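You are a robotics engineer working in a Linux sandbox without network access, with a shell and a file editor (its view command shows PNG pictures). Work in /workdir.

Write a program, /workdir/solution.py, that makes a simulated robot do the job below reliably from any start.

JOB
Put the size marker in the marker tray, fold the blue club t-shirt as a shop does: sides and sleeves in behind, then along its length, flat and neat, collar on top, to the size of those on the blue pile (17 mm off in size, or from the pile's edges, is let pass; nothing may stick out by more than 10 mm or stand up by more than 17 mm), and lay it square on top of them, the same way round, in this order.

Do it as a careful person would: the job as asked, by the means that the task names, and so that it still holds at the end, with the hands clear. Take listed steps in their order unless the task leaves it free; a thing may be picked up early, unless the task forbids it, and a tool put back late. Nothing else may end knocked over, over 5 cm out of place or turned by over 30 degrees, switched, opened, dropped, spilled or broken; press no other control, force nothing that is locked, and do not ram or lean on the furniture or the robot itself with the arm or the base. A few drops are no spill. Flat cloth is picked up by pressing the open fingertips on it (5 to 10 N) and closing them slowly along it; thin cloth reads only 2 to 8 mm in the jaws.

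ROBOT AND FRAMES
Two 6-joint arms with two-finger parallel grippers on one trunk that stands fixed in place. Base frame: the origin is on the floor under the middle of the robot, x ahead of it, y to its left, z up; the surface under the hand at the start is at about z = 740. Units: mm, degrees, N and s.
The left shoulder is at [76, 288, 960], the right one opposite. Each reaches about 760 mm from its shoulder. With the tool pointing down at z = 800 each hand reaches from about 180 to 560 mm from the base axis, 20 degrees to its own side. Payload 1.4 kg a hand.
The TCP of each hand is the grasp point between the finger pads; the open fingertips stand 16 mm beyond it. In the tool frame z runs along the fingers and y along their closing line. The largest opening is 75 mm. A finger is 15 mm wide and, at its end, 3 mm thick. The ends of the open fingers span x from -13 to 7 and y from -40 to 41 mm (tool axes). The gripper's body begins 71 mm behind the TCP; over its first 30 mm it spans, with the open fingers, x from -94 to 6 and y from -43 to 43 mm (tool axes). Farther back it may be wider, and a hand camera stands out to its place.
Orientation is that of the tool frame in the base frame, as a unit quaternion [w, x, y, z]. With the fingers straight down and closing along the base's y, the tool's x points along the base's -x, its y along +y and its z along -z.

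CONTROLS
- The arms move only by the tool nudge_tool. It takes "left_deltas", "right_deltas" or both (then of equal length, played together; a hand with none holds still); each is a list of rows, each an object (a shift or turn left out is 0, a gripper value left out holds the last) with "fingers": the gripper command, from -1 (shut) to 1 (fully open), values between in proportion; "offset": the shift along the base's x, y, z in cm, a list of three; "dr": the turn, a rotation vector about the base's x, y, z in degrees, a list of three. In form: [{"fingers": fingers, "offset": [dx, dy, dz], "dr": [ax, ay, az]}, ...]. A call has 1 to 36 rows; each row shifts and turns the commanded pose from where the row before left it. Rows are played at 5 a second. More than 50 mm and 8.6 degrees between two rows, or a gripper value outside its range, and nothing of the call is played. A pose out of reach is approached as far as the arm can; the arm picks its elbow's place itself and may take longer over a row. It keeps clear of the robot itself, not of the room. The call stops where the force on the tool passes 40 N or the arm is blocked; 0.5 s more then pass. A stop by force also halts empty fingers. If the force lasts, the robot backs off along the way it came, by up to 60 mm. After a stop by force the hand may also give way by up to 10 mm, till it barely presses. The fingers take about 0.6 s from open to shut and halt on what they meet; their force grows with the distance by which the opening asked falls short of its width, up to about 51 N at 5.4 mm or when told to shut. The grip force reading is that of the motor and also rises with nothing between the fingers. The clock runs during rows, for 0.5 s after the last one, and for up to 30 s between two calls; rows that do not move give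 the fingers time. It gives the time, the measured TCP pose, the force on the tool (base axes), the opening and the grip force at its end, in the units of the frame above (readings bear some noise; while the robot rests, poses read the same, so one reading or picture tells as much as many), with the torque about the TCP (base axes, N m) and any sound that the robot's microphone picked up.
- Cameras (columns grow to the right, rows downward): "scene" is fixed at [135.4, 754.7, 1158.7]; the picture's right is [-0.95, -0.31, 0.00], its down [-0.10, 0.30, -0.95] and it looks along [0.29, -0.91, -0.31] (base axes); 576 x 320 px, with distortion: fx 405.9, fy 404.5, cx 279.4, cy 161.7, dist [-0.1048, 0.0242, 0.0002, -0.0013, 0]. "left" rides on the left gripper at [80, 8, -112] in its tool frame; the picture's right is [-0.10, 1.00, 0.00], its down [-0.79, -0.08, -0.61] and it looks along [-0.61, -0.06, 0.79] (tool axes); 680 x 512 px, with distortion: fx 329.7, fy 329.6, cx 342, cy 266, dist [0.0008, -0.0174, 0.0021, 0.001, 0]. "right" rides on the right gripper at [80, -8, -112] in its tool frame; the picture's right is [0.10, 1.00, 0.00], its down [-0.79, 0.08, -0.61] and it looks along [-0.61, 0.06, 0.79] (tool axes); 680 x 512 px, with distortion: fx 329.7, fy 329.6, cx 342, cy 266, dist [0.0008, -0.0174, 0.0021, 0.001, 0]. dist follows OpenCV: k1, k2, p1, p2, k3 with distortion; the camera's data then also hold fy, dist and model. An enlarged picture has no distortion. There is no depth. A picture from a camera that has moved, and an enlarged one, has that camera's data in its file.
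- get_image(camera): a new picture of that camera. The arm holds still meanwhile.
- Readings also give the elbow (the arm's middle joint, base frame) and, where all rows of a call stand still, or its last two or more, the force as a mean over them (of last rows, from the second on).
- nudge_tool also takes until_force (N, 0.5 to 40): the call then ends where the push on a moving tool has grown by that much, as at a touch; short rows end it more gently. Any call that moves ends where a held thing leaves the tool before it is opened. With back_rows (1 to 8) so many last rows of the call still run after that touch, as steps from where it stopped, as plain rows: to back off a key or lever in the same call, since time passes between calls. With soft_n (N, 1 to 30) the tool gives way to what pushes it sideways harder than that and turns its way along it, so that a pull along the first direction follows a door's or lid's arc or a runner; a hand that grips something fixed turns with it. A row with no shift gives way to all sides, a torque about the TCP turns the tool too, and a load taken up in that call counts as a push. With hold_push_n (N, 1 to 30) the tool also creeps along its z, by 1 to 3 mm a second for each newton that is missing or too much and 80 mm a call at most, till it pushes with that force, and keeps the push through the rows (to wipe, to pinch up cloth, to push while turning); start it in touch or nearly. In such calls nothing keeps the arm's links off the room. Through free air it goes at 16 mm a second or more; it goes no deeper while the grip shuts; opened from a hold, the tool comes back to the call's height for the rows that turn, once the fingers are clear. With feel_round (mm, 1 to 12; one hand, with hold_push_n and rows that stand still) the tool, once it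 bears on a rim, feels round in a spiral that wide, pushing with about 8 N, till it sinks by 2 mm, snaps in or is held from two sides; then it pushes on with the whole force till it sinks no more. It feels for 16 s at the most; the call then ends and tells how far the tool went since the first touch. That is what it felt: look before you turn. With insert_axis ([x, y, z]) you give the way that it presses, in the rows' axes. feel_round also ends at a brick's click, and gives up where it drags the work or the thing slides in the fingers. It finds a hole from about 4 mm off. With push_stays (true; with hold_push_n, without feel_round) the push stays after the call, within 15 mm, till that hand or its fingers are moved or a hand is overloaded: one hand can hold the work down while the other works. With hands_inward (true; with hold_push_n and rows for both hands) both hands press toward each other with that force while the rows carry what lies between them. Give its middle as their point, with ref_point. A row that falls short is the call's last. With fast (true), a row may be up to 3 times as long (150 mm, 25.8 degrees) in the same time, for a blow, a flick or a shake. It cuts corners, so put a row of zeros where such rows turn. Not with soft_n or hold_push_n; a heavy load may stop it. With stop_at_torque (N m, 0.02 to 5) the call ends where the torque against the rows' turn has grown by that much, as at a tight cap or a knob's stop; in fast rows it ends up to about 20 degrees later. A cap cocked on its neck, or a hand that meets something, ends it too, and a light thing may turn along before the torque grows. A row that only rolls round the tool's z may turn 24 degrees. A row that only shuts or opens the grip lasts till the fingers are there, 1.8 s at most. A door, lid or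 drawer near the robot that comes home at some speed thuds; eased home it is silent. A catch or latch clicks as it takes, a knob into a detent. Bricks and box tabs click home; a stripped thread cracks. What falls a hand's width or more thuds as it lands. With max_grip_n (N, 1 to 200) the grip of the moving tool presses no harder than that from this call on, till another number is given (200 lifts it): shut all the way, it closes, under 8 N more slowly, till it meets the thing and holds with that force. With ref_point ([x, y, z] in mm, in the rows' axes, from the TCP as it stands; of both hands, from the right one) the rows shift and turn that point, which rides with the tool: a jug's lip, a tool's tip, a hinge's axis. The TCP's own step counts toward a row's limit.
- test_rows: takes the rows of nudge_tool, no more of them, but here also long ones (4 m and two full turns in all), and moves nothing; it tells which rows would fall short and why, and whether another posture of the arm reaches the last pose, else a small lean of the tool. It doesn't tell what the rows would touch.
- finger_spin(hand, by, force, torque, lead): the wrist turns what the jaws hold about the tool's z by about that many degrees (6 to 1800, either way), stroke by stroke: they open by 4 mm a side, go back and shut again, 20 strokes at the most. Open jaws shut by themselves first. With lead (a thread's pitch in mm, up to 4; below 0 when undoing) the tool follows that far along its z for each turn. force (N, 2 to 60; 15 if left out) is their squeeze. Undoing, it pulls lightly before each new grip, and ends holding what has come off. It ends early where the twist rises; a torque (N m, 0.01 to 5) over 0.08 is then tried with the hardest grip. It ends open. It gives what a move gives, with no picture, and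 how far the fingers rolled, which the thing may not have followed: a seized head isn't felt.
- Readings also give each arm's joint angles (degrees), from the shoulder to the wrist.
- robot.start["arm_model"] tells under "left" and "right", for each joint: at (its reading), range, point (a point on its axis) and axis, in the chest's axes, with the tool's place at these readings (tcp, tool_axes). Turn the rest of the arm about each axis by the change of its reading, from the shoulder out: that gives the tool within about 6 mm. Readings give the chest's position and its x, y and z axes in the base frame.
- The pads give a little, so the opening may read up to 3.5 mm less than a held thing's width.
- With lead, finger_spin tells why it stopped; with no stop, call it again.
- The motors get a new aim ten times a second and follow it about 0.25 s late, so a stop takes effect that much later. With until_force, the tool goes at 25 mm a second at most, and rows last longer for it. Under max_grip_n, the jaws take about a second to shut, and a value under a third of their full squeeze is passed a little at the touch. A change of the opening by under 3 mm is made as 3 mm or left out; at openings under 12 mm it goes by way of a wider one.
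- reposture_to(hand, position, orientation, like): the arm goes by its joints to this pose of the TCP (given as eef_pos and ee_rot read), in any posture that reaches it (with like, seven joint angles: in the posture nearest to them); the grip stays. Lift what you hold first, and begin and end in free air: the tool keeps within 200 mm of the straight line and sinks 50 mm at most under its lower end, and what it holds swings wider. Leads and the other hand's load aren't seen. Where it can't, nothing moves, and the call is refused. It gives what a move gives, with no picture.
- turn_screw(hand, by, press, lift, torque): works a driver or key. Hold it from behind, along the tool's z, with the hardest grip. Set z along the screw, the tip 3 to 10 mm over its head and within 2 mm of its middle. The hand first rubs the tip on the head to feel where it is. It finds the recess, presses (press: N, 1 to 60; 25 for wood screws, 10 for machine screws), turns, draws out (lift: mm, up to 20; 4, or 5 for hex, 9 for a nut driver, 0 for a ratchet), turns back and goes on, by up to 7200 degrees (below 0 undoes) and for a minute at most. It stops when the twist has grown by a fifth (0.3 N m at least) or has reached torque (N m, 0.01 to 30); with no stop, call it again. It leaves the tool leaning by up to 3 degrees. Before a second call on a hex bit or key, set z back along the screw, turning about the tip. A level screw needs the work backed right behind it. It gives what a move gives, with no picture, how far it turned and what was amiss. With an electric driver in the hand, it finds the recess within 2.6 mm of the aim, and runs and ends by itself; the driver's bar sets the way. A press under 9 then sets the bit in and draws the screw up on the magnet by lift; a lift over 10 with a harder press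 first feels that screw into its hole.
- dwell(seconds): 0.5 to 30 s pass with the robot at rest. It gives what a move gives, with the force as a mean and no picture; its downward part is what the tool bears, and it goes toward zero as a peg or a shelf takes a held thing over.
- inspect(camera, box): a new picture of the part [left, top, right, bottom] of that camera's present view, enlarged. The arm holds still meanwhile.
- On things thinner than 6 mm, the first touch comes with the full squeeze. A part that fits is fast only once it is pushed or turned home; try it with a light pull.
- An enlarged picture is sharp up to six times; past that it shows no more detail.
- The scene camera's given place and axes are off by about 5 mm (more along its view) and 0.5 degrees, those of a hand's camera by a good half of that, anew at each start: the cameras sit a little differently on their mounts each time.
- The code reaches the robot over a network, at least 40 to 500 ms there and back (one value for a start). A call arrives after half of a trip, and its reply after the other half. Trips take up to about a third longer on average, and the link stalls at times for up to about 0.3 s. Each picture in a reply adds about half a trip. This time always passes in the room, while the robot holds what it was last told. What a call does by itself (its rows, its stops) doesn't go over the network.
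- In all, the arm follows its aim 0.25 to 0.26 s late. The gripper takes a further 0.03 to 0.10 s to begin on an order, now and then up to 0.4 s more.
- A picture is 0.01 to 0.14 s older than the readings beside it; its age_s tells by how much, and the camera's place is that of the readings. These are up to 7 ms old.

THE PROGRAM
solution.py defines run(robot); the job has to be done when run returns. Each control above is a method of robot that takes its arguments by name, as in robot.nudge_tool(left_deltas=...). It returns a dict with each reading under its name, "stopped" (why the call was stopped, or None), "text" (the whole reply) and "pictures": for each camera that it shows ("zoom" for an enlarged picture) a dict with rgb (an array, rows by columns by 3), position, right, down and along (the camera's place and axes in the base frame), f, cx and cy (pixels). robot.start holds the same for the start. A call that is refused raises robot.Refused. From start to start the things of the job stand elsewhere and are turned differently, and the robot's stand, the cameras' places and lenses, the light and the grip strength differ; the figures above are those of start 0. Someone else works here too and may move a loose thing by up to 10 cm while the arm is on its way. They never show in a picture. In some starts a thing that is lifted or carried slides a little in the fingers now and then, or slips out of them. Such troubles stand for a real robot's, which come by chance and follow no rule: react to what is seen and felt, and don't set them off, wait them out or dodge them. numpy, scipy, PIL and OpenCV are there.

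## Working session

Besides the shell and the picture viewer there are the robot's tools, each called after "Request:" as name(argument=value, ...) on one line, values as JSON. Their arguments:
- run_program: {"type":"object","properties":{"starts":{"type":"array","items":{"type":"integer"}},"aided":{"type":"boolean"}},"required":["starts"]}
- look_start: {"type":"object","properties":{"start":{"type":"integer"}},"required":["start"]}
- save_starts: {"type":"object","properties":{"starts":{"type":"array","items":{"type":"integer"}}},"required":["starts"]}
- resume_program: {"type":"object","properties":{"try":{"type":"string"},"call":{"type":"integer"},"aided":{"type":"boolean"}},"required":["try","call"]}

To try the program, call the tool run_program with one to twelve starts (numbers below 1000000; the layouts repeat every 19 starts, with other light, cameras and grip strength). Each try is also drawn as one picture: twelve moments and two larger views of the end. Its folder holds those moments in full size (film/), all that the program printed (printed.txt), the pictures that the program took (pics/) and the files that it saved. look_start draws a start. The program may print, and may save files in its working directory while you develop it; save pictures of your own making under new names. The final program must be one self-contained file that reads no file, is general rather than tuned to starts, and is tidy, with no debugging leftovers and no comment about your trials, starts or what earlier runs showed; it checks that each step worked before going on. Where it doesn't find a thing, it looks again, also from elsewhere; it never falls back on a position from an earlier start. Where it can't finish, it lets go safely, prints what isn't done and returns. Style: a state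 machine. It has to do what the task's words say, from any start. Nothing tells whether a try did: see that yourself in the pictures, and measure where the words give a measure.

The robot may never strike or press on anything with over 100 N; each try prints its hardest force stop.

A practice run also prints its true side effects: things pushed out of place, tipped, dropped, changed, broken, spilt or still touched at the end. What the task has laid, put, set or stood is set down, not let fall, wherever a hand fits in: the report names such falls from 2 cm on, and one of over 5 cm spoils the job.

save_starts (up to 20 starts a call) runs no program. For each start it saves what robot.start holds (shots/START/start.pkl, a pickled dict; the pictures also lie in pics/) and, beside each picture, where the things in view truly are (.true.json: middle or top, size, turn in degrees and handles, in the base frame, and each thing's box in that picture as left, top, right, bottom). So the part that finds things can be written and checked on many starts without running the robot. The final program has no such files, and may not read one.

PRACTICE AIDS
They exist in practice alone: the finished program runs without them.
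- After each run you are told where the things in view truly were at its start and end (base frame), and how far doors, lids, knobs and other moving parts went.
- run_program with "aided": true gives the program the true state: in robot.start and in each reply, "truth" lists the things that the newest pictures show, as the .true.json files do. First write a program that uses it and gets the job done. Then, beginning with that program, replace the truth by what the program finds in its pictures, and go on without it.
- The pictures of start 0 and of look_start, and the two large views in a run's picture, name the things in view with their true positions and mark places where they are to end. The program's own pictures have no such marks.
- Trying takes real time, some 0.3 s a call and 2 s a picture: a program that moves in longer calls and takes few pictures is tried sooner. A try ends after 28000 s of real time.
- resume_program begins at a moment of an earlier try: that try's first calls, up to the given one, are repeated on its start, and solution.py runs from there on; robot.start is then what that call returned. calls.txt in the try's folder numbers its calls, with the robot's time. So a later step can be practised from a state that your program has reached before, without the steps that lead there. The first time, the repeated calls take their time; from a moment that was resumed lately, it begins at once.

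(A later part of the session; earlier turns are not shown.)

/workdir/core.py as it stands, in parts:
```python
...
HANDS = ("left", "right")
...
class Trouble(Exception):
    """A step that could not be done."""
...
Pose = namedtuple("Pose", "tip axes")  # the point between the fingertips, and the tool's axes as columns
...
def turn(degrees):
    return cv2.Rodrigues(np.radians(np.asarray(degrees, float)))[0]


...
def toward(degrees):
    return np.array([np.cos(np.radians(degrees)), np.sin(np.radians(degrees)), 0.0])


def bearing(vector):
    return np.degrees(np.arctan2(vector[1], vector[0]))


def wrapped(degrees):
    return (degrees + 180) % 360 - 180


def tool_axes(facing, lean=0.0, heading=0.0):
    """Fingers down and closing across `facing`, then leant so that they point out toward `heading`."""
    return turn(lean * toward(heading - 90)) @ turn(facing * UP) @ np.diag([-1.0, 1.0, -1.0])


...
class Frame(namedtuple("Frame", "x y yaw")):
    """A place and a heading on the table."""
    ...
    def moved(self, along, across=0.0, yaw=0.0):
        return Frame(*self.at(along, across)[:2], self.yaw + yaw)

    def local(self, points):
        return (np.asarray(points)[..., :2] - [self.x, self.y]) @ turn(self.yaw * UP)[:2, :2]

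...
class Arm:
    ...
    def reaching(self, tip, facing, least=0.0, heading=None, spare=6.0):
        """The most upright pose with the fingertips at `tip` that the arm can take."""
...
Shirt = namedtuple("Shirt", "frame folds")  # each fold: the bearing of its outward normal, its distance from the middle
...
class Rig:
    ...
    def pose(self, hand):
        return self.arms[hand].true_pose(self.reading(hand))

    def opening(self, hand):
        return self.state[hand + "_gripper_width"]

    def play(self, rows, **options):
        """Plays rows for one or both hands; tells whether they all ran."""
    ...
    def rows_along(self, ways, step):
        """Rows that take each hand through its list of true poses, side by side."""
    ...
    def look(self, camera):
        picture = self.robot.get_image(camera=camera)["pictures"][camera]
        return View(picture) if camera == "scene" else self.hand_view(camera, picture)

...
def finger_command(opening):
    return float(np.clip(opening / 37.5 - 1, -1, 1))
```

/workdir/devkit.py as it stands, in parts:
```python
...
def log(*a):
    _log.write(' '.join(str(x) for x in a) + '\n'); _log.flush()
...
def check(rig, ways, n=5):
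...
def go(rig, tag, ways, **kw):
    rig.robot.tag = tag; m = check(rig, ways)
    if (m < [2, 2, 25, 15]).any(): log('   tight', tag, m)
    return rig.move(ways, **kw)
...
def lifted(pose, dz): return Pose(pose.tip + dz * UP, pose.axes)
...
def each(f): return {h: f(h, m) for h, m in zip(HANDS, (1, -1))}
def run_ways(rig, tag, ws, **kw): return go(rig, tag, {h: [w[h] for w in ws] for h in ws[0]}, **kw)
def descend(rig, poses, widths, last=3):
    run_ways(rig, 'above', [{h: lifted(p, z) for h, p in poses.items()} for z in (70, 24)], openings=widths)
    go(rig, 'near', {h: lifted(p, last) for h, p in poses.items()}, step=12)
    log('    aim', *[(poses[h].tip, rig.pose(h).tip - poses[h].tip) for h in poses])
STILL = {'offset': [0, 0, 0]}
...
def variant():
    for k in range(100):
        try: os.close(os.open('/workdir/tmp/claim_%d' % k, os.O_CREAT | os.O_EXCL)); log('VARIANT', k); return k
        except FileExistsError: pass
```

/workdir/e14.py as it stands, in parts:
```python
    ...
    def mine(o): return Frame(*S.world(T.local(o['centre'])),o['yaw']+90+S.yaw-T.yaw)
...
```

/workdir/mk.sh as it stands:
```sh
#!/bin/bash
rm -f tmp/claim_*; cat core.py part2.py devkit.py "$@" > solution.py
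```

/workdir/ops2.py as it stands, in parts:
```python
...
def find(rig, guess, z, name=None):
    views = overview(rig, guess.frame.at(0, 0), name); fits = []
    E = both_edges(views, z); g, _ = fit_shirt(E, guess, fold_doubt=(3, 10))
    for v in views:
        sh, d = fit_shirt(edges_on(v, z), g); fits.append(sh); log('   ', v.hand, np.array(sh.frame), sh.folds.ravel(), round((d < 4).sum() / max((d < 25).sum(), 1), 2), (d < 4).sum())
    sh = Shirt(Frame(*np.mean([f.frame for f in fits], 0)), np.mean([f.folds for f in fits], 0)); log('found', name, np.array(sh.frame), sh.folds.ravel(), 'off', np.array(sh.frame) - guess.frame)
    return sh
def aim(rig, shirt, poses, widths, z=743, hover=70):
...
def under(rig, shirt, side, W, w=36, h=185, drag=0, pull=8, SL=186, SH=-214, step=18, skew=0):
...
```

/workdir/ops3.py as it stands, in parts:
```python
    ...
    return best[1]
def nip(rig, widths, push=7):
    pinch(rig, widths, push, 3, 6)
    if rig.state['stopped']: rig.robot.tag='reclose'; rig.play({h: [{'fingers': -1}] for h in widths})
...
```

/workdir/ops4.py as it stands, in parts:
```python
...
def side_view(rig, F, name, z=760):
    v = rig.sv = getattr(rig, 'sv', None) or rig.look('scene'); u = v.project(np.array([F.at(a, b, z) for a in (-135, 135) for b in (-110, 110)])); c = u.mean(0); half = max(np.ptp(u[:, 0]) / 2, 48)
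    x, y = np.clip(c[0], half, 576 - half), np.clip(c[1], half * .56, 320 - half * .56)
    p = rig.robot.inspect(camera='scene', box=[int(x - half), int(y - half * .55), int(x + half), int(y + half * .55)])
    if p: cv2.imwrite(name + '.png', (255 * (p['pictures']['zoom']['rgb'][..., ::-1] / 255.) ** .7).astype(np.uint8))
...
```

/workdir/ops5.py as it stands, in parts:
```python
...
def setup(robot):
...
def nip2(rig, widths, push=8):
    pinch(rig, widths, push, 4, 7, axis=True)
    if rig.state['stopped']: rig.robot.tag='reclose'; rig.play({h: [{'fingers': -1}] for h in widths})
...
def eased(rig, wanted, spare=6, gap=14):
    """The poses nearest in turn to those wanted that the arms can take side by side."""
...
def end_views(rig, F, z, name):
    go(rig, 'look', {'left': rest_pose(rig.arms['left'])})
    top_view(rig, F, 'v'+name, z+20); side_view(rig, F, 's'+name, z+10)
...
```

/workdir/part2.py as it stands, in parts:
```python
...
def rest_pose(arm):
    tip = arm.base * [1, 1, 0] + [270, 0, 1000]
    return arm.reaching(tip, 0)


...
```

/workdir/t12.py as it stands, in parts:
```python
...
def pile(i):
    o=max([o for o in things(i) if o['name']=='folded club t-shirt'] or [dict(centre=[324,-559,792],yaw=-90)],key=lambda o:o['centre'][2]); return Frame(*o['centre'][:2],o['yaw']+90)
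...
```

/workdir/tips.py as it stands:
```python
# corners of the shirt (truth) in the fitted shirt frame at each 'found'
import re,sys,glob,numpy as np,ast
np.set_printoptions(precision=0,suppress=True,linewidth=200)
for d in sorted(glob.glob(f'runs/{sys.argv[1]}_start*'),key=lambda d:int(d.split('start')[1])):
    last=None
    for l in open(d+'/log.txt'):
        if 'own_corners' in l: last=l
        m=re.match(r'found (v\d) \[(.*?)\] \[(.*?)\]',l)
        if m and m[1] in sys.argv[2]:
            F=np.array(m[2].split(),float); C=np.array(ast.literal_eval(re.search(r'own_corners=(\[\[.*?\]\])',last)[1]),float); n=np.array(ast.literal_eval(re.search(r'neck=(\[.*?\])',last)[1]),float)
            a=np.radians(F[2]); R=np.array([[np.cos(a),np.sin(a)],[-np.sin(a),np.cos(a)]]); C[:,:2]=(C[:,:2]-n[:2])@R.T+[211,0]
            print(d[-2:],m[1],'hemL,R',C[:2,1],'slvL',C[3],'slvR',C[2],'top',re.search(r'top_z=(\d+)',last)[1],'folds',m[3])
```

View /workdir/tmp/a.png

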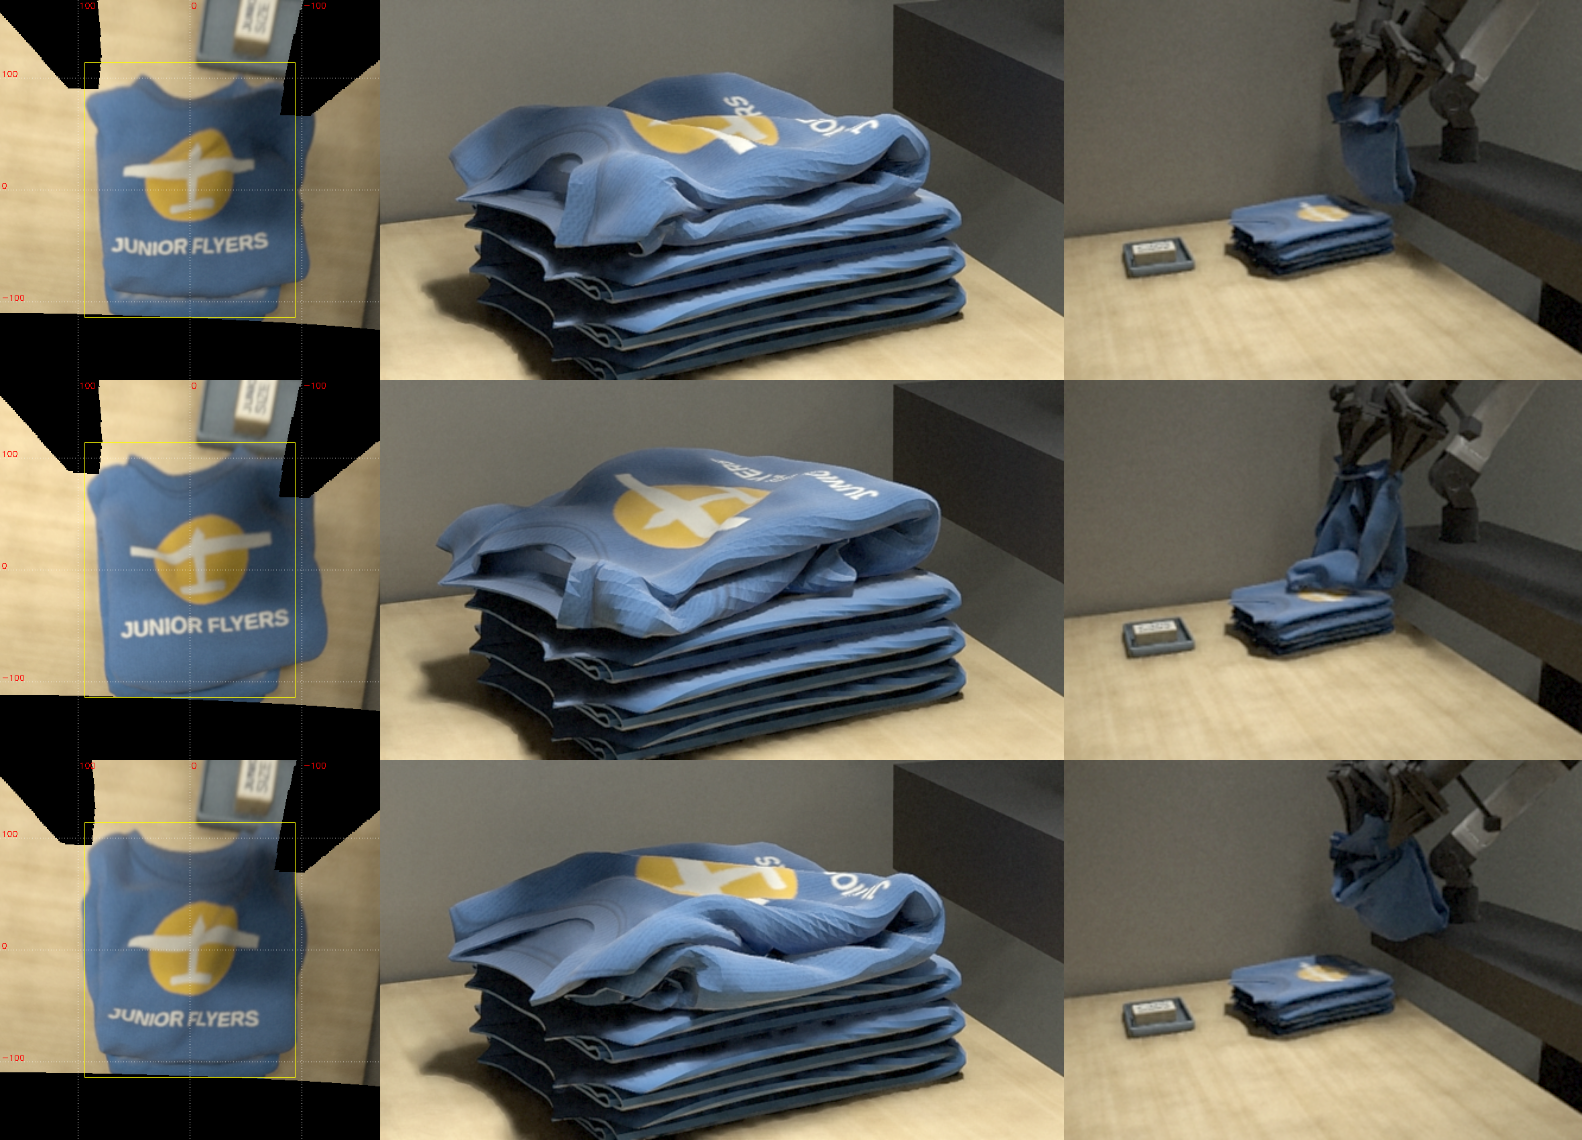

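```bash
cd /workdir
cat > ops6.py <<'E'
def pair(rig, F, d, t, z, lean, pitch=0):
    return eased(rig, each(lambda h, m: Pose(F.at(d, m*t, z), turn(pitch*toward(F.yaw-90)) @ tool_axes(F.yaw-m*90, lean, F.yaw-m*90))))
def line_of(shirt, s):
    (a1, w1), (a2, w2) = shirt.folds[:2]; t1 = (w1 - s*np.cos(np.radians(a1)))/np.sin(np.radians(a1)); t2 = (w2 - s*np.cos(np.radians(a2)))/np.sin(np.radians(a2))
    return shirt.frame.moved(s, (t1+t2)/2, (a1+a2)/2), (t1-t2)/2
def take(rig, shirt, s, inset, w=40, push=10):
    F, half = line_of(shirt, s); t = half-inset; lean = np.interp(t, [35, 50, 70], [38, 30, 20]); W = {h: w for h in HANDS}
    aim(rig, shirt, pair(rig, F, 0, t, 750, lean), W, 749); nip2(rig, W, push)
    l, r = rig.pose('left').tip, rig.pose('right').tip; log('span', 2*t, np.linalg.norm(l-r))
    if min(rig.opening(h) for h in HANDS) < 1.3: raise Trouble('missed')
    return Frame(*((l+r)/2)[:2], F.yaw), max(t, np.linalg.norm(l-r)/2), lean
def leave(rig, F, d, t, z, lean, w=26, back=8):
    rig.robot.tag = 'open'; rig.play(each(lambda h, m: [{'fingers': finger_command(w)}] * 2))
    run_ways(rig, 'off', [pair(rig, F, d-back, t+8, z+28, lean), pair(rig, F, d-back, t+25, z+80, lean)], step=15)
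def halveK(rig, shirt, inset=45, S0=-10, h=240, fwd=45):
    F, t, lean = take(rig, shirt, S0, inset)
    def at(d, z, pitch=0, p=1.5): return pair(rig, F, d, t+p, 745+z, lean, pitch)
    run_ways(rig, 'lift', [at(0, 30), at(fwd*.45, 120, 8), at(fwd, h, 16)], step=20); rig.look('scene')
    run_ways(rig, 'lay', [at(fwd-30, h-30, 14), at(fwd-135, 105, 6), at(fwd-195, 40), at(fwd-215, 16, 0, 0)], step=16)
    leave(rig, F, fwd-215, t, 761, lean)
    return F.moved(fwd-215+98)
def halveB(rig, shirt, sp=105, inset=42, fwd=-40):
    F, t, lean = take(rig, shirt, sp, inset, 44, 12); H = 226+sp; h1 = 227-sp+30; G = F.moved(fwd-105)
    def at(d, z, pitch=0, p=1.5): return pair(rig, G, d, t+p, 745+z, lean, pitch)
    run_ways(rig, 'lift', [at(105-fwd, 30), at(105-fwd*.3, 150, 12), at(112, H+12, 25)], step=22); rig.look('scene')
    run_ways(rig, 'lay', [at(80, H-35, 20), at(-45, h1+20, 5), at(-30, h1), at(88, h1, 10)], step=18); rig.look('scene')
    run_ways(rig, 'lay', [at(75, h1-35, 8), at(sp-113+25, 62), at(sp-113, 34, 0, 0)], step=14); rig.look('scene')
    leave(rig, G, sp-113, t, 779, lean, 44, 0)
    return G
def halveT(rig, shirt, inset=35, L1=85):
    F, t, lean = take(rig, shirt, -226+L1, inset)
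    def at(d, z, pitch=0, p=1.5): return pair(rig, F, d, t+p, 745+z, lean, pitch)
    run_ways(rig, 'tuck', [at(0, 30), at(25, L1+12), at(5, L1-15), at(-45, 40), at(-62, 16, 0, 0)], step=16)
    leave(rig, F, -62, t, 761, lean); rig.look('scene')
    n = rig.mine(rig.robot.seen['blue club t-shirt']['neck']); shirt = Shirt(shirt.frame.moved(*(shirt.frame.local(n)-[211, 0])), shirt.folds); side_view(rig, shirt.frame.moved(-60), 's4')
    hem = shirt.frame.local(rig.mine(np.array(rig.robot.seen['blue club t-shirt']['own_corners'])[:2])); log('hem', hem.ravel())
    F, t, lean = take(rig, shirt, -10, inset); e = hem[:, 0].mean()+10-205
    run_ways(rig, 'roll', [at(-5, 30), at(-60, 100), at(e+125, 125), at(e+80, 95)], step=16); rig.look('scene')
    run_ways(rig, 'roll', [at(e+20, 40), at(e, 16, 0, 0)], step=14)
    leave(rig, F, e, t, 761, lean)
    return F.moved(e+98)
def slide3(rig, frames, spots, facing, z0=746, push=4, step=12, stretch=5):
    u = np.subtract(spots['left'], spots['right']); u = u/np.linalg.norm(u)*stretch/2
    def at(F, k):
        def one(h, m):
            p = F.at(*(spots[h]+m*u*k), z0); f = F.yaw+facing[h]; b = bearing(p-rig.arms[h].base)
            return rig.arms[h].reaching(p, f, heading=f if abs(wrapped(f-b)) < 90 else f+180, spare=10)
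        return each(one)
    descend(rig, at(frames[0], 0), {h: 40 for h in HANDS}, last=1); ws = []
    for a, b in zip(frames, frames[1:]): ws += [Frame(*(np.array(a)+t*(np.array(b)-a))) for t in np.linspace(0, 1, 5)[1:]]
    ws = [at(F, (i+1)/len(ws)) for i, F in enumerate(ws)]; ways = {h: [w[h] for w in ws] for h in HANDS}; log('   check', check(rig, ways))
    rows = rig.rows_along(ways, step); rig.robot.tag = 'slide'
    rig.play({h: [STILL]*6+rows[h]+[STILL] for h in rows}, hold_push_n=push, insert_axis=[0, 0, -1])
    log('   slid', *[rig.pose(h).tip-ws[-1][h].tip for h in HANDS])
    go(rig, 'up', {h: lifted(rig.pose(h), 40) for h in spots}, step=20)
def make_strip(rig, W=86, skew=1.5, total=168, skew2=-2):
    go(rig,'rest',{h:rest_pose(rig.arms[h]) for h in HANDS})
    goal=Frame(rig.edge+275,min(max(rig.pile.y+95+290,80),rig.left_edge-270),90)
    slide3(rig,[rig.S,goal],{'left':np.array((150,100)),'right':np.array((-170,-110))},{'left':-40,'right':-20},743,stretch=8)
    sh=find(rig,Shirt(goal._replace(yaw=85),[]),743,'v1')
    sh=under(rig,sh,1,W,drag=sh.frame.at(0,W)[0]-max(295,rig.edge+70),skew=skew)
    sh=find(rig,sh,747,'v2')
    sh=under(rig,sh,-1,total-sh.folds[0][1],h=168,skew=sh.folds[0][0]-90+skew2)
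    return find(rig,sh,749,'v3')
E
cat > e16.py <<'E'
def run(robot):
    V=variant(); rig=setup(robot); kind='KBT'[V%3]; log('KIND',kind)
    sh=make_strip(rig,**(dict(W=86,skew=0,total=166,skew2=1) if kind=='K' else {}))
    goal=Frame({'K':max(455,rig.edge+235),'B':max(430,rig.edge+210),'T':545}[kind],15,-3)
    slide3(rig,[sh.frame,Frame((sh.frame.x+goal.x)/2,sh.frame.y-10,30),goal],{'left':np.array((130 if kind!='T' else 70,-30)),'right':np.array((-130 if kind!='T' else -170,30))},{'left':-40,'right':-20})
    sh=find(rig,Shirt(goal._replace(yaw=1),sh.folds),749,'v4')
    F={'K':halveK,'B':halveB,'T':halveT}[kind](rig,sh)
    end_views(rig,F,740,'5')
E
sed -i 's/^def nip(rig, widths, push=7):/def nip(rig, widths, push=7): return nip2(rig, widths, push)\ndef nip_old(rig, widths, push=7):/' ops3.py
./mk.sh ops2.py ops3.py ops4.py ops5.py ops6.py e16.py; for v in 0 1 2; do echo V$v; python3 fake.py 7,4 $v 2>&1 | grep -E "real|Error|line"; grep -E "tight|eased|check" tmp/dry/log.txt; done; rm -f tmp/claim_*
```

```text
V0
   check [ 13.3  12.2 203.1  52.9]
   check [13.7 11.7  6.8 25.3]
   tight up [13.7 33.   1.7 65.1]
   tight look [ 14.6  14.1  12.5 105.1]
   tight above [  0.6  14.6 229.3  94.6]
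   check [ 12.3  10.8 237.6  97.2]
   check [10.6 38.8  4.6 27.5]
   tight up [10.3 32.3 -0.2 69.7]
   tight look [ 14.6  14.1  12.3 107.8]
V1
   check [ 13.3  12.2 203.1  52.9]
   check [10.9 16.6 14.3 15.3]
   tight up [10.  35.9  7.4 42.6]
   tight look [14.4 14.1 19.1 93.8]
   tight above [  0.6  14.6 229.3  94.6]
   check [ 12.3  10.8 237.6  97.2]
   check [10.1 41.8 11.7 17.3]
   tight up [ 6.2 35.3  4.9 47. ]
   tight look [14.5 14.1 18.8 95.7]
V2
   check [ 13.3  12.2 203.1  52.9]
   check [ 14.9  19.8 -12.8  34.4]
   tight up [ 13.7  24.9 -13.7 112.8]
   tight look [ 11.3  18.1   6.4 137.4]
   tight roll [ 10.7  22.6  30.2 -10. ]
     eased [11.5 -0.7  0.3  0.5  0.   0.1] 12.7
     eased [ 15.2 -10.2   4.2   6.    0.2   0.4] 14.0
   tight roll [  2.6  39.1  10.7 -22. ]
     eased [11.1 -7.   2.8  0.   0.   0. ] 12.7
     eased [ 13.3   0.3   0.  -13.3  -0.3   0. ] 9.7
   tight off [  5.5  40.2  15.9 -22. ]
   tight look [ 7.1 55.2 40.8 -9.2]
   tight look [  7.1  55.2 135.   -9.2]
   tight look [  7.1 -21.5  75.2  22.7]
   tight above [  0.6  14.6 229.3  94.6]
   check [ 12.3  10.8 237.6  97.2]
   check [ 10.3  28.5 -12.8  34.5]
   tight up [ 13.7  24.9 -13.7 112.8]
   tight look [ 11.3  18.1   6.4 137.4]
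   tight hover [ 38.4   0.3  31.3 154. ]
   tight roll [ 14.7  11.1  31.9 -10. ]
     eased [ 9.3  4.  -1.4  0.   0.   0. ] 12.7
     eased [14.6  4.9 -1.6  5.7 -0.8  0.7] 14.0
   tight roll [  5.6  34.2  13.7 -22. ]
     eased [12.1  0.9 -0.2  0.   0.   0. ] 12.7
     eased [ 13.3   0.3   0.  -13.3  -0.3   0. ] 9.7
   tight off [  5.5  35.3  15.  -22. ]
   tight look [ 7.1 56.6 42.7 -9.2]
   tight look [  7.1  56.6 155.9  -9.2]
   tight look [ 7.1 -9.9 93.5 22.7]
```

```bash
cd /workdir && sed -i "s/else 70,-30))/else 70,35))/; s/else -170,30))/else -170,-35))/; s/\[kind\],15,-3)/[kind],20,2)/; s/goal._replace(yaw=1)/goal._replace(yaw=6)/" e16.py && ./mk.sh ops2.py ops3.py ops4.py ops5.py ops6.py e16.py; for v in 0 1 2; do echo V$v; python3 fake.py 7,4,2 $v 2>&1 | grep -E "real|Error|line"; grep -E "tight (up|above)|check" tmp/dry/log.txt; done; rm -f tmp/claim_*
```

```text
V0
   check [ 13.3  12.2 203.1  52.9]
   check [ 12.2  13.8 105.   51.9]
   tight above [  0.6  14.6 229.3  94.6]
   check [ 12.3  10.8 237.6  97.2]
   check [ 10.6  36.  104.   55.2]
   check [ 17.4  11.8 181.7   1.8]
   check [ 10.9  28.9 105.   51.8]
V1
   check [ 13.3  12.2 203.1  52.9]
   check [ 10.1  14.1 109.7  34.1]
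   tight above [ 34.7  -2.9  33.2 186.9]
   tight above [  0.6  14.6 229.3  94.6]
   check [ 12.3  10.8 237.6  97.2]
   check [ 11.   36.1 108.1  37.9]
   tight above [ 32.4  -4.2  33.6 185.5]
   check [ 17.4  11.8 181.7   1.8]
   check [ 10.1  29.1 109.7  34. ]
   tight above [ 34.7  -2.9  33.2 186.9]
V2
   check [ 13.3  12.2 203.1  52.9]
   check [10.6 24.8 92.8 65.1]
   tight above [  0.6  14.6 229.3  94.6]
   check [ 12.3  10.8 237.6  97.2]
   check [10.6 41.4 92.8 65.2]
   tight above [ 46.1   0.2  31.3 180.2]
   check [ 17.4  11.8 181.7   1.8]
   check [10.6 37.8 92.8 65. ]
```

Request:
run_program(starts=[0,3,4,7,9,12,14,15,17,18,28,34], aided=true)

```text
start 0: the program ran to its end; ended at 123 s after 64 calls; force stops 0; side effects: none; picture: runs/020_start0/film.png
truly, at the start (base frame, mm): size marker middle [284.0, -279.0, 812.0], turned -88.0 degrees; tray top [555.0, -275.0, 744.0], turned -90.0 degrees; blue club t-shirt middle [505.0, 131.0, 742.0], its own corners (two of the hem, then the upper outer ends) [[273.0, 297.0, 742.0], [274.0, -36.0, 742.0], [621.0, -121.0, 743.0], [619.0, 384.0, 743.0]], the middle of its top edge [708.0, 132.0, 742.0], 100% lying open; folded club t-shirt middle [330.0, -278.0, 792.0], turned -88.0 degrees; folded club t-shirt middle [337.0, -271.0, 771.0], turned -87.0 degrees; folded club t-shirt middle [331.0, -279.0, 750.0], turned -90.0 degrees; marker tray middle [555.0, -275.0, 748.0], turned -90.0 degrees
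truly, at the end (base frame, mm): size marker middle [284.0, -279.0, 812.0], turned -88.0 degrees; tray top [555.0, -275.0, 744.0], turned -90.0 degrees; blue club t-shirt middle [402.0, 9.0, 766.0], its own corners (two of the hem, then the upper outer ends) [[468.0, 66.0, 748.0], [456.0, -43.0, 751.0], [392.0, 54.0, 784.0], [399.0, -57.0, 776.0]], the middle of its top edge [457.0, 15.0, 749.0], 15% lying open; folded club t-shirt middle [330.0, -278.0, 792.0], turned -88.0 degrees; folded club t-shirt middle [337.0, -271.0, 771.0], turned -87.0 degrees; folded club t-shirt middle [331.0, -279.0, 750.0], turned -90.0 degrees

start 3: the program ran to its end; ended at 132 s after 64 calls; force stops 0; side effects: none; picture: runs/020_start3/film.png
truly, at the start (base frame, mm): size marker middle [292.0, -254.0, 812.0], turned -92.0 degrees; tray top [555.0, -325.0, 744.0], turned -90.0 degrees; blue club t-shirt middle [484.0, 123.0, 742.0], its own corners (two of the hem, then the upper outer ends) [[275.0, 318.0, 742.0], [234.0, -13.0, 742.0], [566.0, -141.0, 743.0], [629.0, 359.0, 743.0]], the middle of its top edge [685.0, 98.0, 742.0], 100% lying open; folded club t-shirt middle [337.0, -256.0, 792.0], turned -92.0 degrees; folded club t-shirt middle [343.0, -252.0, 771.0], turned -90.0 degrees; folded club t-shirt middle [337.0, -260.0, 750.0], turned -93.0 degrees; marker tray middle [555.0, -325.0, 748.0], turned -90.0 degrees
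truly, at the end (base frame, mm): size marker middle [292.0, -254.0, 812.0], turned -92.0 degrees; tray top [555.0, -325.0, 744.0], turned -90.0 degrees; blue club t-shirt middle [396.0, 27.0, 765.0], its own corners (two of the hem, then the upper outer ends) [[465.0, 52.0, 745.0], [451.0, -32.0, 753.0], [401.0, 71.0, 782.0], [394.0, -33.0, 773.0]], the middle of its top edge [459.0, 30.0, 746.0], 16% lying open; folded club t-shirt middle [337.0, -256.0, 792.0], turned -92.0 degrees; folded club t-shirt middle [343.0, -252.0, 771.0], turned -90.0 degrees; folded club t-shirt middle [337.0, -260.0, 750.0], turned -93.0 degrees

start 4: the program ran to its end; ended at 121 s after 60 calls; force stops 0; side effects: none; picture: runs/020_start4/film.png
truly, at the start (base frame, mm): size marker middle [328.0, -300.0, 812.0], turned -87.0 degrees; tray top [605.0, -375.0, 744.0], turned -90.0 degrees; blue club t-shirt middle [513.0, 96.0, 742.0], its own corners (two of the hem, then the upper outer ends) [[259.0, 225.0, 742.0], [309.0, -104.0, 742.0], [665.0, -136.0, 743.0], [588.0, 363.0, 743.0]], the middle of its top edge [714.0, 127.0, 742.0], 100% lying open; folded club t-shirt middle [373.0, -299.0, 792.0], turned -87.0 degrees; folded club t-shirt middle [381.0, -291.0, 771.0], turned -86.0 degrees; folded club t-shirt middle [376.0, -300.0, 750.0], turned -89.0 degrees; marker tray middle [605.0, -375.0, 748.0], turned -90.0 degrees
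truly, at the end (base frame, mm): size marker middle [328.0, -300.0, 812.0], turned -87.0 degrees; tray top [605.0, -375.0, 744.0], turned -90.0 degrees; blue club t-shirt middle [363.0, 7.0, 754.0], its own corners (two of the hem, then the upper outer ends) [[443.0, 52.0, 744.0], [457.0, -70.0, 742.0], [414.0, 31.0, 761.0], [408.0, 2.0, 745.0]], the middle of its top edge [473.0, 1.0, 742.0], 29% lying open; folded club t-shirt middle [373.0, -299.0, 792.0], turned -87.0 degrees; folded club t-shirt middle [381.0, -291.0, 771.0], turned -86.0 degrees; folded club t-shirt middle [376.0, -300.0, 750.0], turned -89.0 degrees

start 7: the program ran to its end; ended at 126 s after 60 calls; force stops 0; side effects: none; picture: runs/020_start7/film.png
truly, at the start (base frame, mm): size marker middle [295.0, -206.0, 812.0], turned -95.0 degrees; tray top [555.0, -325.0, 744.0], turned -90.0 degrees; blue club t-shirt middle [477.0, 132.0, 742.0], its own corners (two of the hem, then the upper outer ends) [[234.0, 281.0, 742.0], [259.0, -51.0, 742.0], [610.0, -111.0, 743.0], [573.0, 393.0, 743.0]], the middle of its top edge [679.0, 148.0, 742.0], 100% lying open; folded club t-shirt middle [340.0, -211.0, 792.0], turned -95.0 degrees; folded club t-shirt middle [346.0, -209.0, 771.0], turned -94.0 degrees; folded club t-shirt middle [340.0, -217.0, 750.0], turned -96.0 degrees; marker tray middle [555.0, -325.0, 748.0], turned -90.0 degrees
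truly, at the end (base frame, mm): size marker middle [296.0, -206.0, 812.0], turned -95.0 degrees; tray top [555.0, -325.0, 744.0], turned -90.0 degrees; blue club t-shirt middle [359.0, 26.0, 756.0], its own corners (two of the hem, then the upper outer ends) [[445.0, 75.0, 746.0], [435.0, -15.0, 742.0], [447.0, -22.0, 744.0], [389.0, 42.0, 745.0]], the middle of its top edge [452.0, 39.0, 743.0], 28% lying open; folded club t-shirt middle [340.0, -211.0, 792.0], turned -95.0 degrees; folded club t-shirt middle [346.0, -210.0, 771.0], turned -94.0 degrees; folded club t-shirt middle [340.0, -218.0, 750.0], turned -97.0 degrees

start 9: the program ran to its end; ended at 146 s after 72 calls; force stops 0; side effects: none; picture: runs/020_start9/film.png
truly, at the start (base frame, mm): size marker middle [297.0, -262.0, 812.0], turned -86.0 degrees; tray top [555.0, -325.0, 744.0], turned -90.0 degrees; blue club t-shirt middle [500.0, 104.0, 742.0], its own corners (two of the hem, then the upper outer ends) [[292.0, 299.0, 742.0], [249.0, -31.0, 742.0], [581.0, -161.0, 743.0], [647.0, 339.0, 743.0]], the middle of its top edge [701.0, 78.0, 742.0], 100% lying open; folded club t-shirt middle [342.0, -259.0, 792.0], turned -85.0 degrees; folded club t-shirt middle [349.0, -250.0, 771.0], turned -84.0 degrees; folded club t-shirt middle [344.0, -258.0, 750.0], turned -87.0 degrees; marker tray middle [555.0, -325.0, 748.0], turned -90.0 degrees
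truly, at the end (base frame, mm): size marker middle [297.0, -262.0, 812.0], turned -86.0 degrees; tray top [555.0, -325.0, 744.0], turned -90.0 degrees; blue club t-shirt middle [285.0, 4.0, 753.0], its own corners (two of the hem, then the upper outer ends) [[331.0, 58.0, 759.0], [328.0, -72.0, 755.0], [323.0, 38.0, 754.0], [342.0, -22.0, 745.0]], the middle of its top edge [400.0, -15.0, 742.0], 31% lying open; folded club t-shirt middle [342.0, -259.0, 792.0], turned -85.0 degrees; folded club t-shirt middle [349.0, -250.0, 771.0], turned -84.0 degrees; folded club t-shirt middle [344.0, -258.0, 750.0], turned -87.0 degrees

start 12: the program ran to its end; ended at 140 s after 61 calls; force stops 0; side effects: none; picture: runs/020_start12/film.png
truly, at the start (base frame, mm): size marker middle [303.0, -279.0, 812.0], turned -105.0 degrees; tray top [555.0, -325.0, 744.0], turned -90.0 degrees; blue club t-shirt middle [525.0, 110.0, 742.0], its own corners (two of the hem, then the upper outer ends) [[274.0, 245.0, 742.0], [317.0, -86.0, 742.0], [672.0, -126.0, 743.0], [606.0, 375.0, 743.0]], the middle of its top edge [726.0, 136.0, 742.0], 100% lying open; folded club t-shirt middle [346.0, -291.0, 792.0], turned -105.0 degrees; folded club t-shirt middle [352.0, -293.0, 771.0], turned -104.0 degrees; folded club t-shirt middle [344.0, -296.0, 750.0], turned -106.0 degrees; marker tray middle [555.0, -325.0, 748.0], turned -90.0 degrees
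truly, at the end (base frame, mm): size marker middle [303.0, -279.0, 812.0], turned -105.0 degrees; tray top [555.0, -325.0, 744.0], turned -90.0 degrees; blue club t-shirt middle [356.0, 11.0, 755.0], its own corners (two of the hem, then the upper outer ends) [[441.0, 50.0, 743.0], [445.0, -40.0, 752.0], [412.0, 26.0, 761.0], [417.0, 21.0, 751.0]], the middle of its top edge [468.0, 8.0, 742.0], 30% lying open; folded club t-shirt middle [346.0, -291.0, 792.0], turned -105.0 degrees; folded club t-shirt middle [352.0, -293.0, 771.0], turned -104.0 degrees; folded club t-shirt middle [344.0, -296.0, 750.0], turned -106.0 degrees

start 14: the program ran to its end; ended at 135 s after 70 calls; force stops 0; side effects: cs tee is still touched; picture: runs/020_start14/film.png
truly, at the start (base frame, mm): size marker middle [348.0, -388.0, 812.0], turned -96.0 degrees; tray top [605.0, -375.0, 744.0], turned -90.0 degrees; blue club t-shirt middle [530.0, 53.0, 742.0], its own corners (two of the hem, then the upper outer ends) [[273.0, 177.0, 742.0], [331.0, -151.0, 742.0], [686.0, -176.0, 743.0], [600.0, 321.0, 743.0]], the middle of its top edge [730.0, 88.0, 742.0], 100% lying open; folded club t-shirt middle [393.0, -393.0, 792.0], turned -96.0 degrees; folded club t-shirt middle [399.0, -393.0, 771.0], turned -95.0 degrees; folded club t-shirt middle [393.0, -400.0, 750.0], turned -97.0 degrees; marker tray middle [605.0, -375.0, 748.0], turned -90.0 degrees
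truly, at the end (base frame, mm): size marker middle [348.0, -388.0, 812.0], turned -96.0 degrees; tray top [605.0, -375.0, 744.0], turned -90.0 degrees; blue club t-shirt middle [255.0, 12.0, 743.0], its own corners (two of the hem, then the upper outer ends) [[302.0, 49.0, 754.0], [316.0, -82.0, 753.0], [306.0, 53.0, 763.0], [299.0, -38.0, 746.0]], the middle of its top edge [369.0, 14.0, 742.0], 26% lying open; folded club t-shirt middle [399.0, -393.0, 771.0], turned -95.0 degrees; folded club t-shirt middle [393.0, -400.0, 750.0], turned -97.0 degrees; folded club t-shirt middle [393.0, -393.0, 792.0], turned -96.0 degrees

start 15: the program ran to its end; ended at 147 s after 62 calls; force stops 0; side effects: none; picture: runs/020_start15/film.png
truly, at the start (base frame, mm): size marker middle [282.0, -316.0, 812.0], turned -88.0 degrees; tray top [555.0, -325.0, 744.0], turned -90.0 degrees; blue club t-shirt middle [506.0, 99.0, 742.0], its own corners (two of the hem, then the upper outer ends) [[246.0, 216.0, 742.0], [313.0, -110.0, 742.0], [669.0, -125.0, 743.0], [568.0, 369.0, 743.0]], the middle of its top edge [705.0, 140.0, 742.0], 100% lying open; folded club t-shirt middle [327.0, -315.0, 792.0], turned -88.0 degrees; folded club t-shirt middle [335.0, -307.0, 771.0], turned -86.0 degrees; folded club t-shirt middle [329.0, -316.0, 750.0], turned -89.0 degrees; marker tray middle [555.0, -325.0, 748.0], turned -90.0 degrees
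truly, at the end (base frame, mm): size marker middle [282.0, -316.0, 812.0], turned -88.0 degrees; tray top [555.0, -325.0, 744.0], turned -90.0 degrees; blue club t-shirt middle [415.0, 25.0, 764.0], its own corners (two of the hem, then the upper outer ends) [[502.0, 90.0, 754.0], [498.0, -58.0, 754.0], [395.0, 72.0, 778.0], [404.0, -31.0, 776.0]], the middle of its top edge [479.0, 30.0, 762.0], 17% lying open; folded club t-shirt middle [327.0, -315.0, 792.0], turned -88.0 degrees; folded club t-shirt middle [335.0, -307.0, 771.0], turned -86.0 degrees; folded club t-shirt middle [329.0, -316.0, 750.0], turned -89.0 degrees

start 17: the program ran to its end; ended at 127 s after 63 calls; force stops 0; side effects: none; picture: runs/020_start17/film.png
truly, at the start (base frame, mm): size marker middle [289.0, -290.0, 812.0], turned -82.0 degrees; tray top [555.0, -325.0, 744.0], turned -90.0 degrees; blue club t-shirt middle [470.0, 109.0, 742.0], its own corners (two of the hem, then the upper outer ends) [[211.0, 228.0, 742.0], [274.0, -98.0, 742.0], [631.0, -117.0, 743.0], [534.0, 378.0, 743.0]], the middle of its top edge [669.0, 148.0, 742.0], 100% lying open; folded club t-shirt middle [334.0, -285.0, 792.0], turned -82.0 degrees; folded club t-shirt middle [340.0, -274.0, 771.0], turned -81.0 degrees; folded club t-shirt middle [336.0, -282.0, 750.0], turned -84.0 degrees; marker tray middle [555.0, -325.0, 748.0], turned -90.0 degrees
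truly, at the end (base frame, mm): size marker middle [289.0, -290.0, 812.0], turned -82.0 degrees; tray top [555.0, -325.0, 744.0], turned -90.0 degrees; blue club t-shirt middle [409.0, 25.0, 765.0], its own corners (two of the hem, then the upper outer ends) [[469.0, 99.0, 745.0], [481.0, -18.0, 753.0], [400.0, 58.0, 784.0], [405.0, -44.0, 771.0]], the middle of its top edge [472.0, 17.0, 757.0], 17% lying open; folded club t-shirt middle [334.0, -285.0, 792.0], turned -82.0 degrees; folded club t-shirt middle [340.0, -274.0, 771.0], turned -81.0 degrees; folded club t-shirt middle [336.0, -282.0, 750.0], turned -84.0 degrees

start 18: the program ran to its end; ended at 133 s after 60 calls; force stops 0; side effects: none; picture: runs/020_start18/film.png
truly, at the start (base frame, mm): size marker middle [301.0, -294.0, 812.0], turned -78.0 degrees; tray top [555.0, -325.0, 744.0], turned -90.0 degrees; blue club t-shirt middle [471.0, 100.0, 742.0], its own corners (two of the hem, then the upper outer ends) [[226.0, 246.0, 742.0], [255.0, -86.0, 742.0], [608.0, -141.0, 743.0], [563.0, 362.0, 743.0]], the middle of its top edge [673.0, 118.0, 742.0], 100% lying open; folded club t-shirt middle [346.0, -286.0, 792.0], turned -78.0 degrees; folded club t-shirt middle [351.0, -275.0, 771.0], turned -77.0 degrees; folded club t-shirt middle [348.0, -282.0, 750.0], turned -80.0 degrees; marker tray middle [555.0, -325.0, 748.0], turned -90.0 degrees
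truly, at the end (base frame, mm): size marker middle [301.0, -294.0, 812.0], turned -78.0 degrees; tray top [555.0, -325.0, 744.0], turned -90.0 degrees; blue club t-shirt middle [372.0, 24.0, 754.0], its own corners (two of the hem, then the upper outer ends) [[452.0, 111.0, 747.0], [430.0, -82.0, 752.0], [420.0, 31.0, 751.0], [439.0, 28.0, 746.0]], the middle of its top edge [484.0, 16.0, 742.0], 31% lying open; folded club t-shirt middle [346.0, -286.0, 792.0], turned -78.0 degrees; folded club t-shirt middle [351.0, -275.0, 771.0], turned -77.0 degrees; folded club t-shirt middle [348.0, -282.0, 750.0], turned -80.0 degrees

start 28: the program ran to its end; ended at 138 s after 73 calls; force stops 0; side effects: cs tee is still touched; picture: runs/020_start28/film.png
truly, at the start (base frame, mm): size marker middle [297.0, -262.0, 812.0], turned -86.0 degrees; tray top [555.0, -325.0, 744.0], turned -90.0 degrees; blue club t-shirt middle [500.0, 104.0, 742.0], its own corners (two of the hem, then the upper outer ends) [[292.0, 299.0, 742.0], [249.0, -31.0, 742.0], [581.0, -161.0, 743.0], [647.0, 339.0, 743.0]], the middle of its top edge [701.0, 78.0, 742.0], 100% lying open; folded club t-shirt middle [342.0, -259.0, 792.0], turned -85.0 degrees; folded club t-shirt middle [349.0, -250.0, 771.0], turned -84.0 degrees; folded club t-shirt middle [344.0, -258.0, 750.0], turned -87.0 degrees; marker tray middle [555.0, -325.0, 748.0], turned -90.0 degrees
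truly, at the end (base frame, mm): size marker middle [297.0, -267.0, 812.0], turned -82.0 degrees; tray top [555.0, -325.0, 744.0], turned -90.0 degrees; blue club t-shirt middle [261.0, 30.0, 755.0], its own corners (two of the hem, then the upper outer ends) [[333.0, 93.0, 745.0], [301.0, 21.0, 752.0], [312.0, 57.0, 756.0], [322.0, -24.0, 744.0]], the middle of its top edge [382.0, 45.0, 742.0], 29% lying open; folded club t-shirt middle [349.0, -253.0, 771.0], turned -81.0 degrees; folded club t-shirt middle [345.0, -260.0, 750.0], turned -84.0 degrees; folded club t-shirt middle [343.0, -265.0, 792.0], turned -81.0 degrees

start 34: the program ran to its end; ended at 133 s after 70 calls; force stops 0; side effects: cs tee is still touched; picture: runs/020_start34/film.png
truly, at the start (base frame, mm): size marker middle [282.0, -316.0, 812.0], turned -88.0 degrees; tray top [555.0, -325.0, 744.0], turned -90.0 degrees; blue club t-shirt middle [506.0, 99.0, 742.0], its own corners (two of the hem, then the upper outer ends) [[246.0, 216.0, 742.0], [313.0, -110.0, 742.0], [669.0, -125.0, 743.0], [568.0, 369.0, 743.0]], the middle of its top edge [705.0, 140.0, 742.0], 100% lying open; folded club t-shirt middle [327.0, -315.0, 792.0], turned -88.0 degrees; folded club t-shirt middle [335.0, -307.0, 771.0], turned -86.0 degrees; folded club t-shirt middle [329.0, -316.0, 750.0], turned -89.0 degrees; marker tray middle [555.0, -325.0, 748.0], turned -90.0 degrees
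truly, at the end (base frame, mm): tray top [555.0, -325.0, 744.0], turned -90.0 degrees; blue club t-shirt middle [271.0, 16.0, 752.0], its own corners (two of the hem, then the upper outer ends) [[328.0, 75.0, 747.0], [338.0, -71.0, 754.0], [320.0, 56.0, 756.0], [341.0, -21.0, 743.0]], the middle of its top edge [390.0, 38.0, 742.0], 30% lying open; folded club t-shirt middle [335.0, -307.0, 771.0], turned -86.0 degrees; folded club t-shirt middle [329.0, -316.0, 750.0], turned -89.0 degrees; folded club t-shirt middle [327.0, -315.0, 792.0], turned -88.0 degrees; marker tray middle [555.0, -325.0, 748.0], turned -90.0 degrees
```

```bash
cd /workdir && cat > res.py <<'E'
# res.py run name [cols]: sheet of v<name>.png / s<name>.png labelled with KIND and last top_z
import sys,glob,re,cv2,numpy as np
run,name=sys.argv[1:3]; items=[]
for d in glob.glob(f'runs/{run}_start*'):
    t=open(d+'/log.txt').read(); k=(re.findall(r'KIND (.*)',t) or [''])[0]; z=re.findall(r'centre=\[.*?(\d+)\] top_z=(\d+)',t); z=z[-1] if z else ('','')
    items.append((k,int(d.split('start')[1]),d,z))
items.sort(); cols=int(sys.argv[3]) if len(sys.argv)>3 else 4
for p,size,out in (('v',(1600//cols,1600//cols),'a'),('s',(1600//cols,880//cols),'b')):
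    ims=[]
    for k,s,d,z in items:
        im=cv2.imread(f'{d}/{p}{name}.png') if glob.glob(f'{d}/{p}{name}.png') else None
        im=np.zeros((size[1],size[0],3),np.uint8) if im is None else cv2.resize(im,size,interpolation=cv2.INTER_AREA)
        cv2.putText(im,f'{s} {k} {z[0]}/{z[1]}',(4,size[1]-8),0,.6,(0,255,0),2); ims.append(im)
    while len(ims)%cols: ims.append(ims[0]*0)
    cv2.imwrite(f'tmp/{out}.png',np.vstack([np.hstack(ims[i:i+cols]) for i in range(0,len(ims),cols)]))
E
python3 res.py 020 5; python3 tips.py 020 v3
```

```text
t0 v3 hemL,R [ -3. -50.] slvL [134. -76. 741.] slvR [127.  35. 745.] top 763 folds  91.3  82.1 -90.6 103. 
t3 v3 hemL,R [  8. -31.] slvL [130. -69. 741.] slvR [136.  34. 745.] top 763 folds  89.9  86.5 -92.7  97.4
t4 v3 hemL,R [ 16. -60.] slvL [123. -69. 741.] slvR [118.  55. 745.] top 765 folds  89.8  86.3 -88.2  98.4
t7 v3 hemL,R [ 35. -17.] slvL [118. -68. 742.] slvR [140.  48. 746.] top 762 folds  87.8  93.2 -91.7  90.2
t9 v3 hemL,R [ 14. -48.] slvL [120. -34. 741.] slvR [127.  40. 751.] top 765 folds  90.6  91.7 -90.2  97.2
12 v3 hemL,R [  5. -51.] slvL [125. -74. 741.] slvR [120.  53. 745.] top 763 folds  89.4  83.  -88.3 100.8
14 v3 hemL,R [ 10. -28.] slvL [129. -68. 741.] slvR [138.  39. 747.] top 761 folds  90.5  86.4 -92.4  96.9
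15 v3 hemL,R [ 15. -58.] slvL [129. -57. 741.] slvR [127.  43. 745.] top 765 folds  90.2  93.6 -91.1  94.4
17 v3 hemL,R [ 20. -57.] slvL [128. -58. 742.] slvR [124.  41. 751.] top 765 folds  90.5  88.8 -89.6 101.4
18 v3 hemL,R [ 14. -63.] slvL [123. -72. 741.] slvR [119.  50. 745.] top 766 folds  89.6  86.5 -89.   98.2
28 v3 hemL,R [ 11. -12.] slvL [130. -73. 741.] slvR [135.  24. 745.] top 780 folds  90.4  86.2 -94.5  89.1
34 v3 hemL,R [ 11. -34.] slvL [130. -76. 741.] slvR [133.  32. 745.] top 761 folds  90.1  83.7 -93.2  96.5
```

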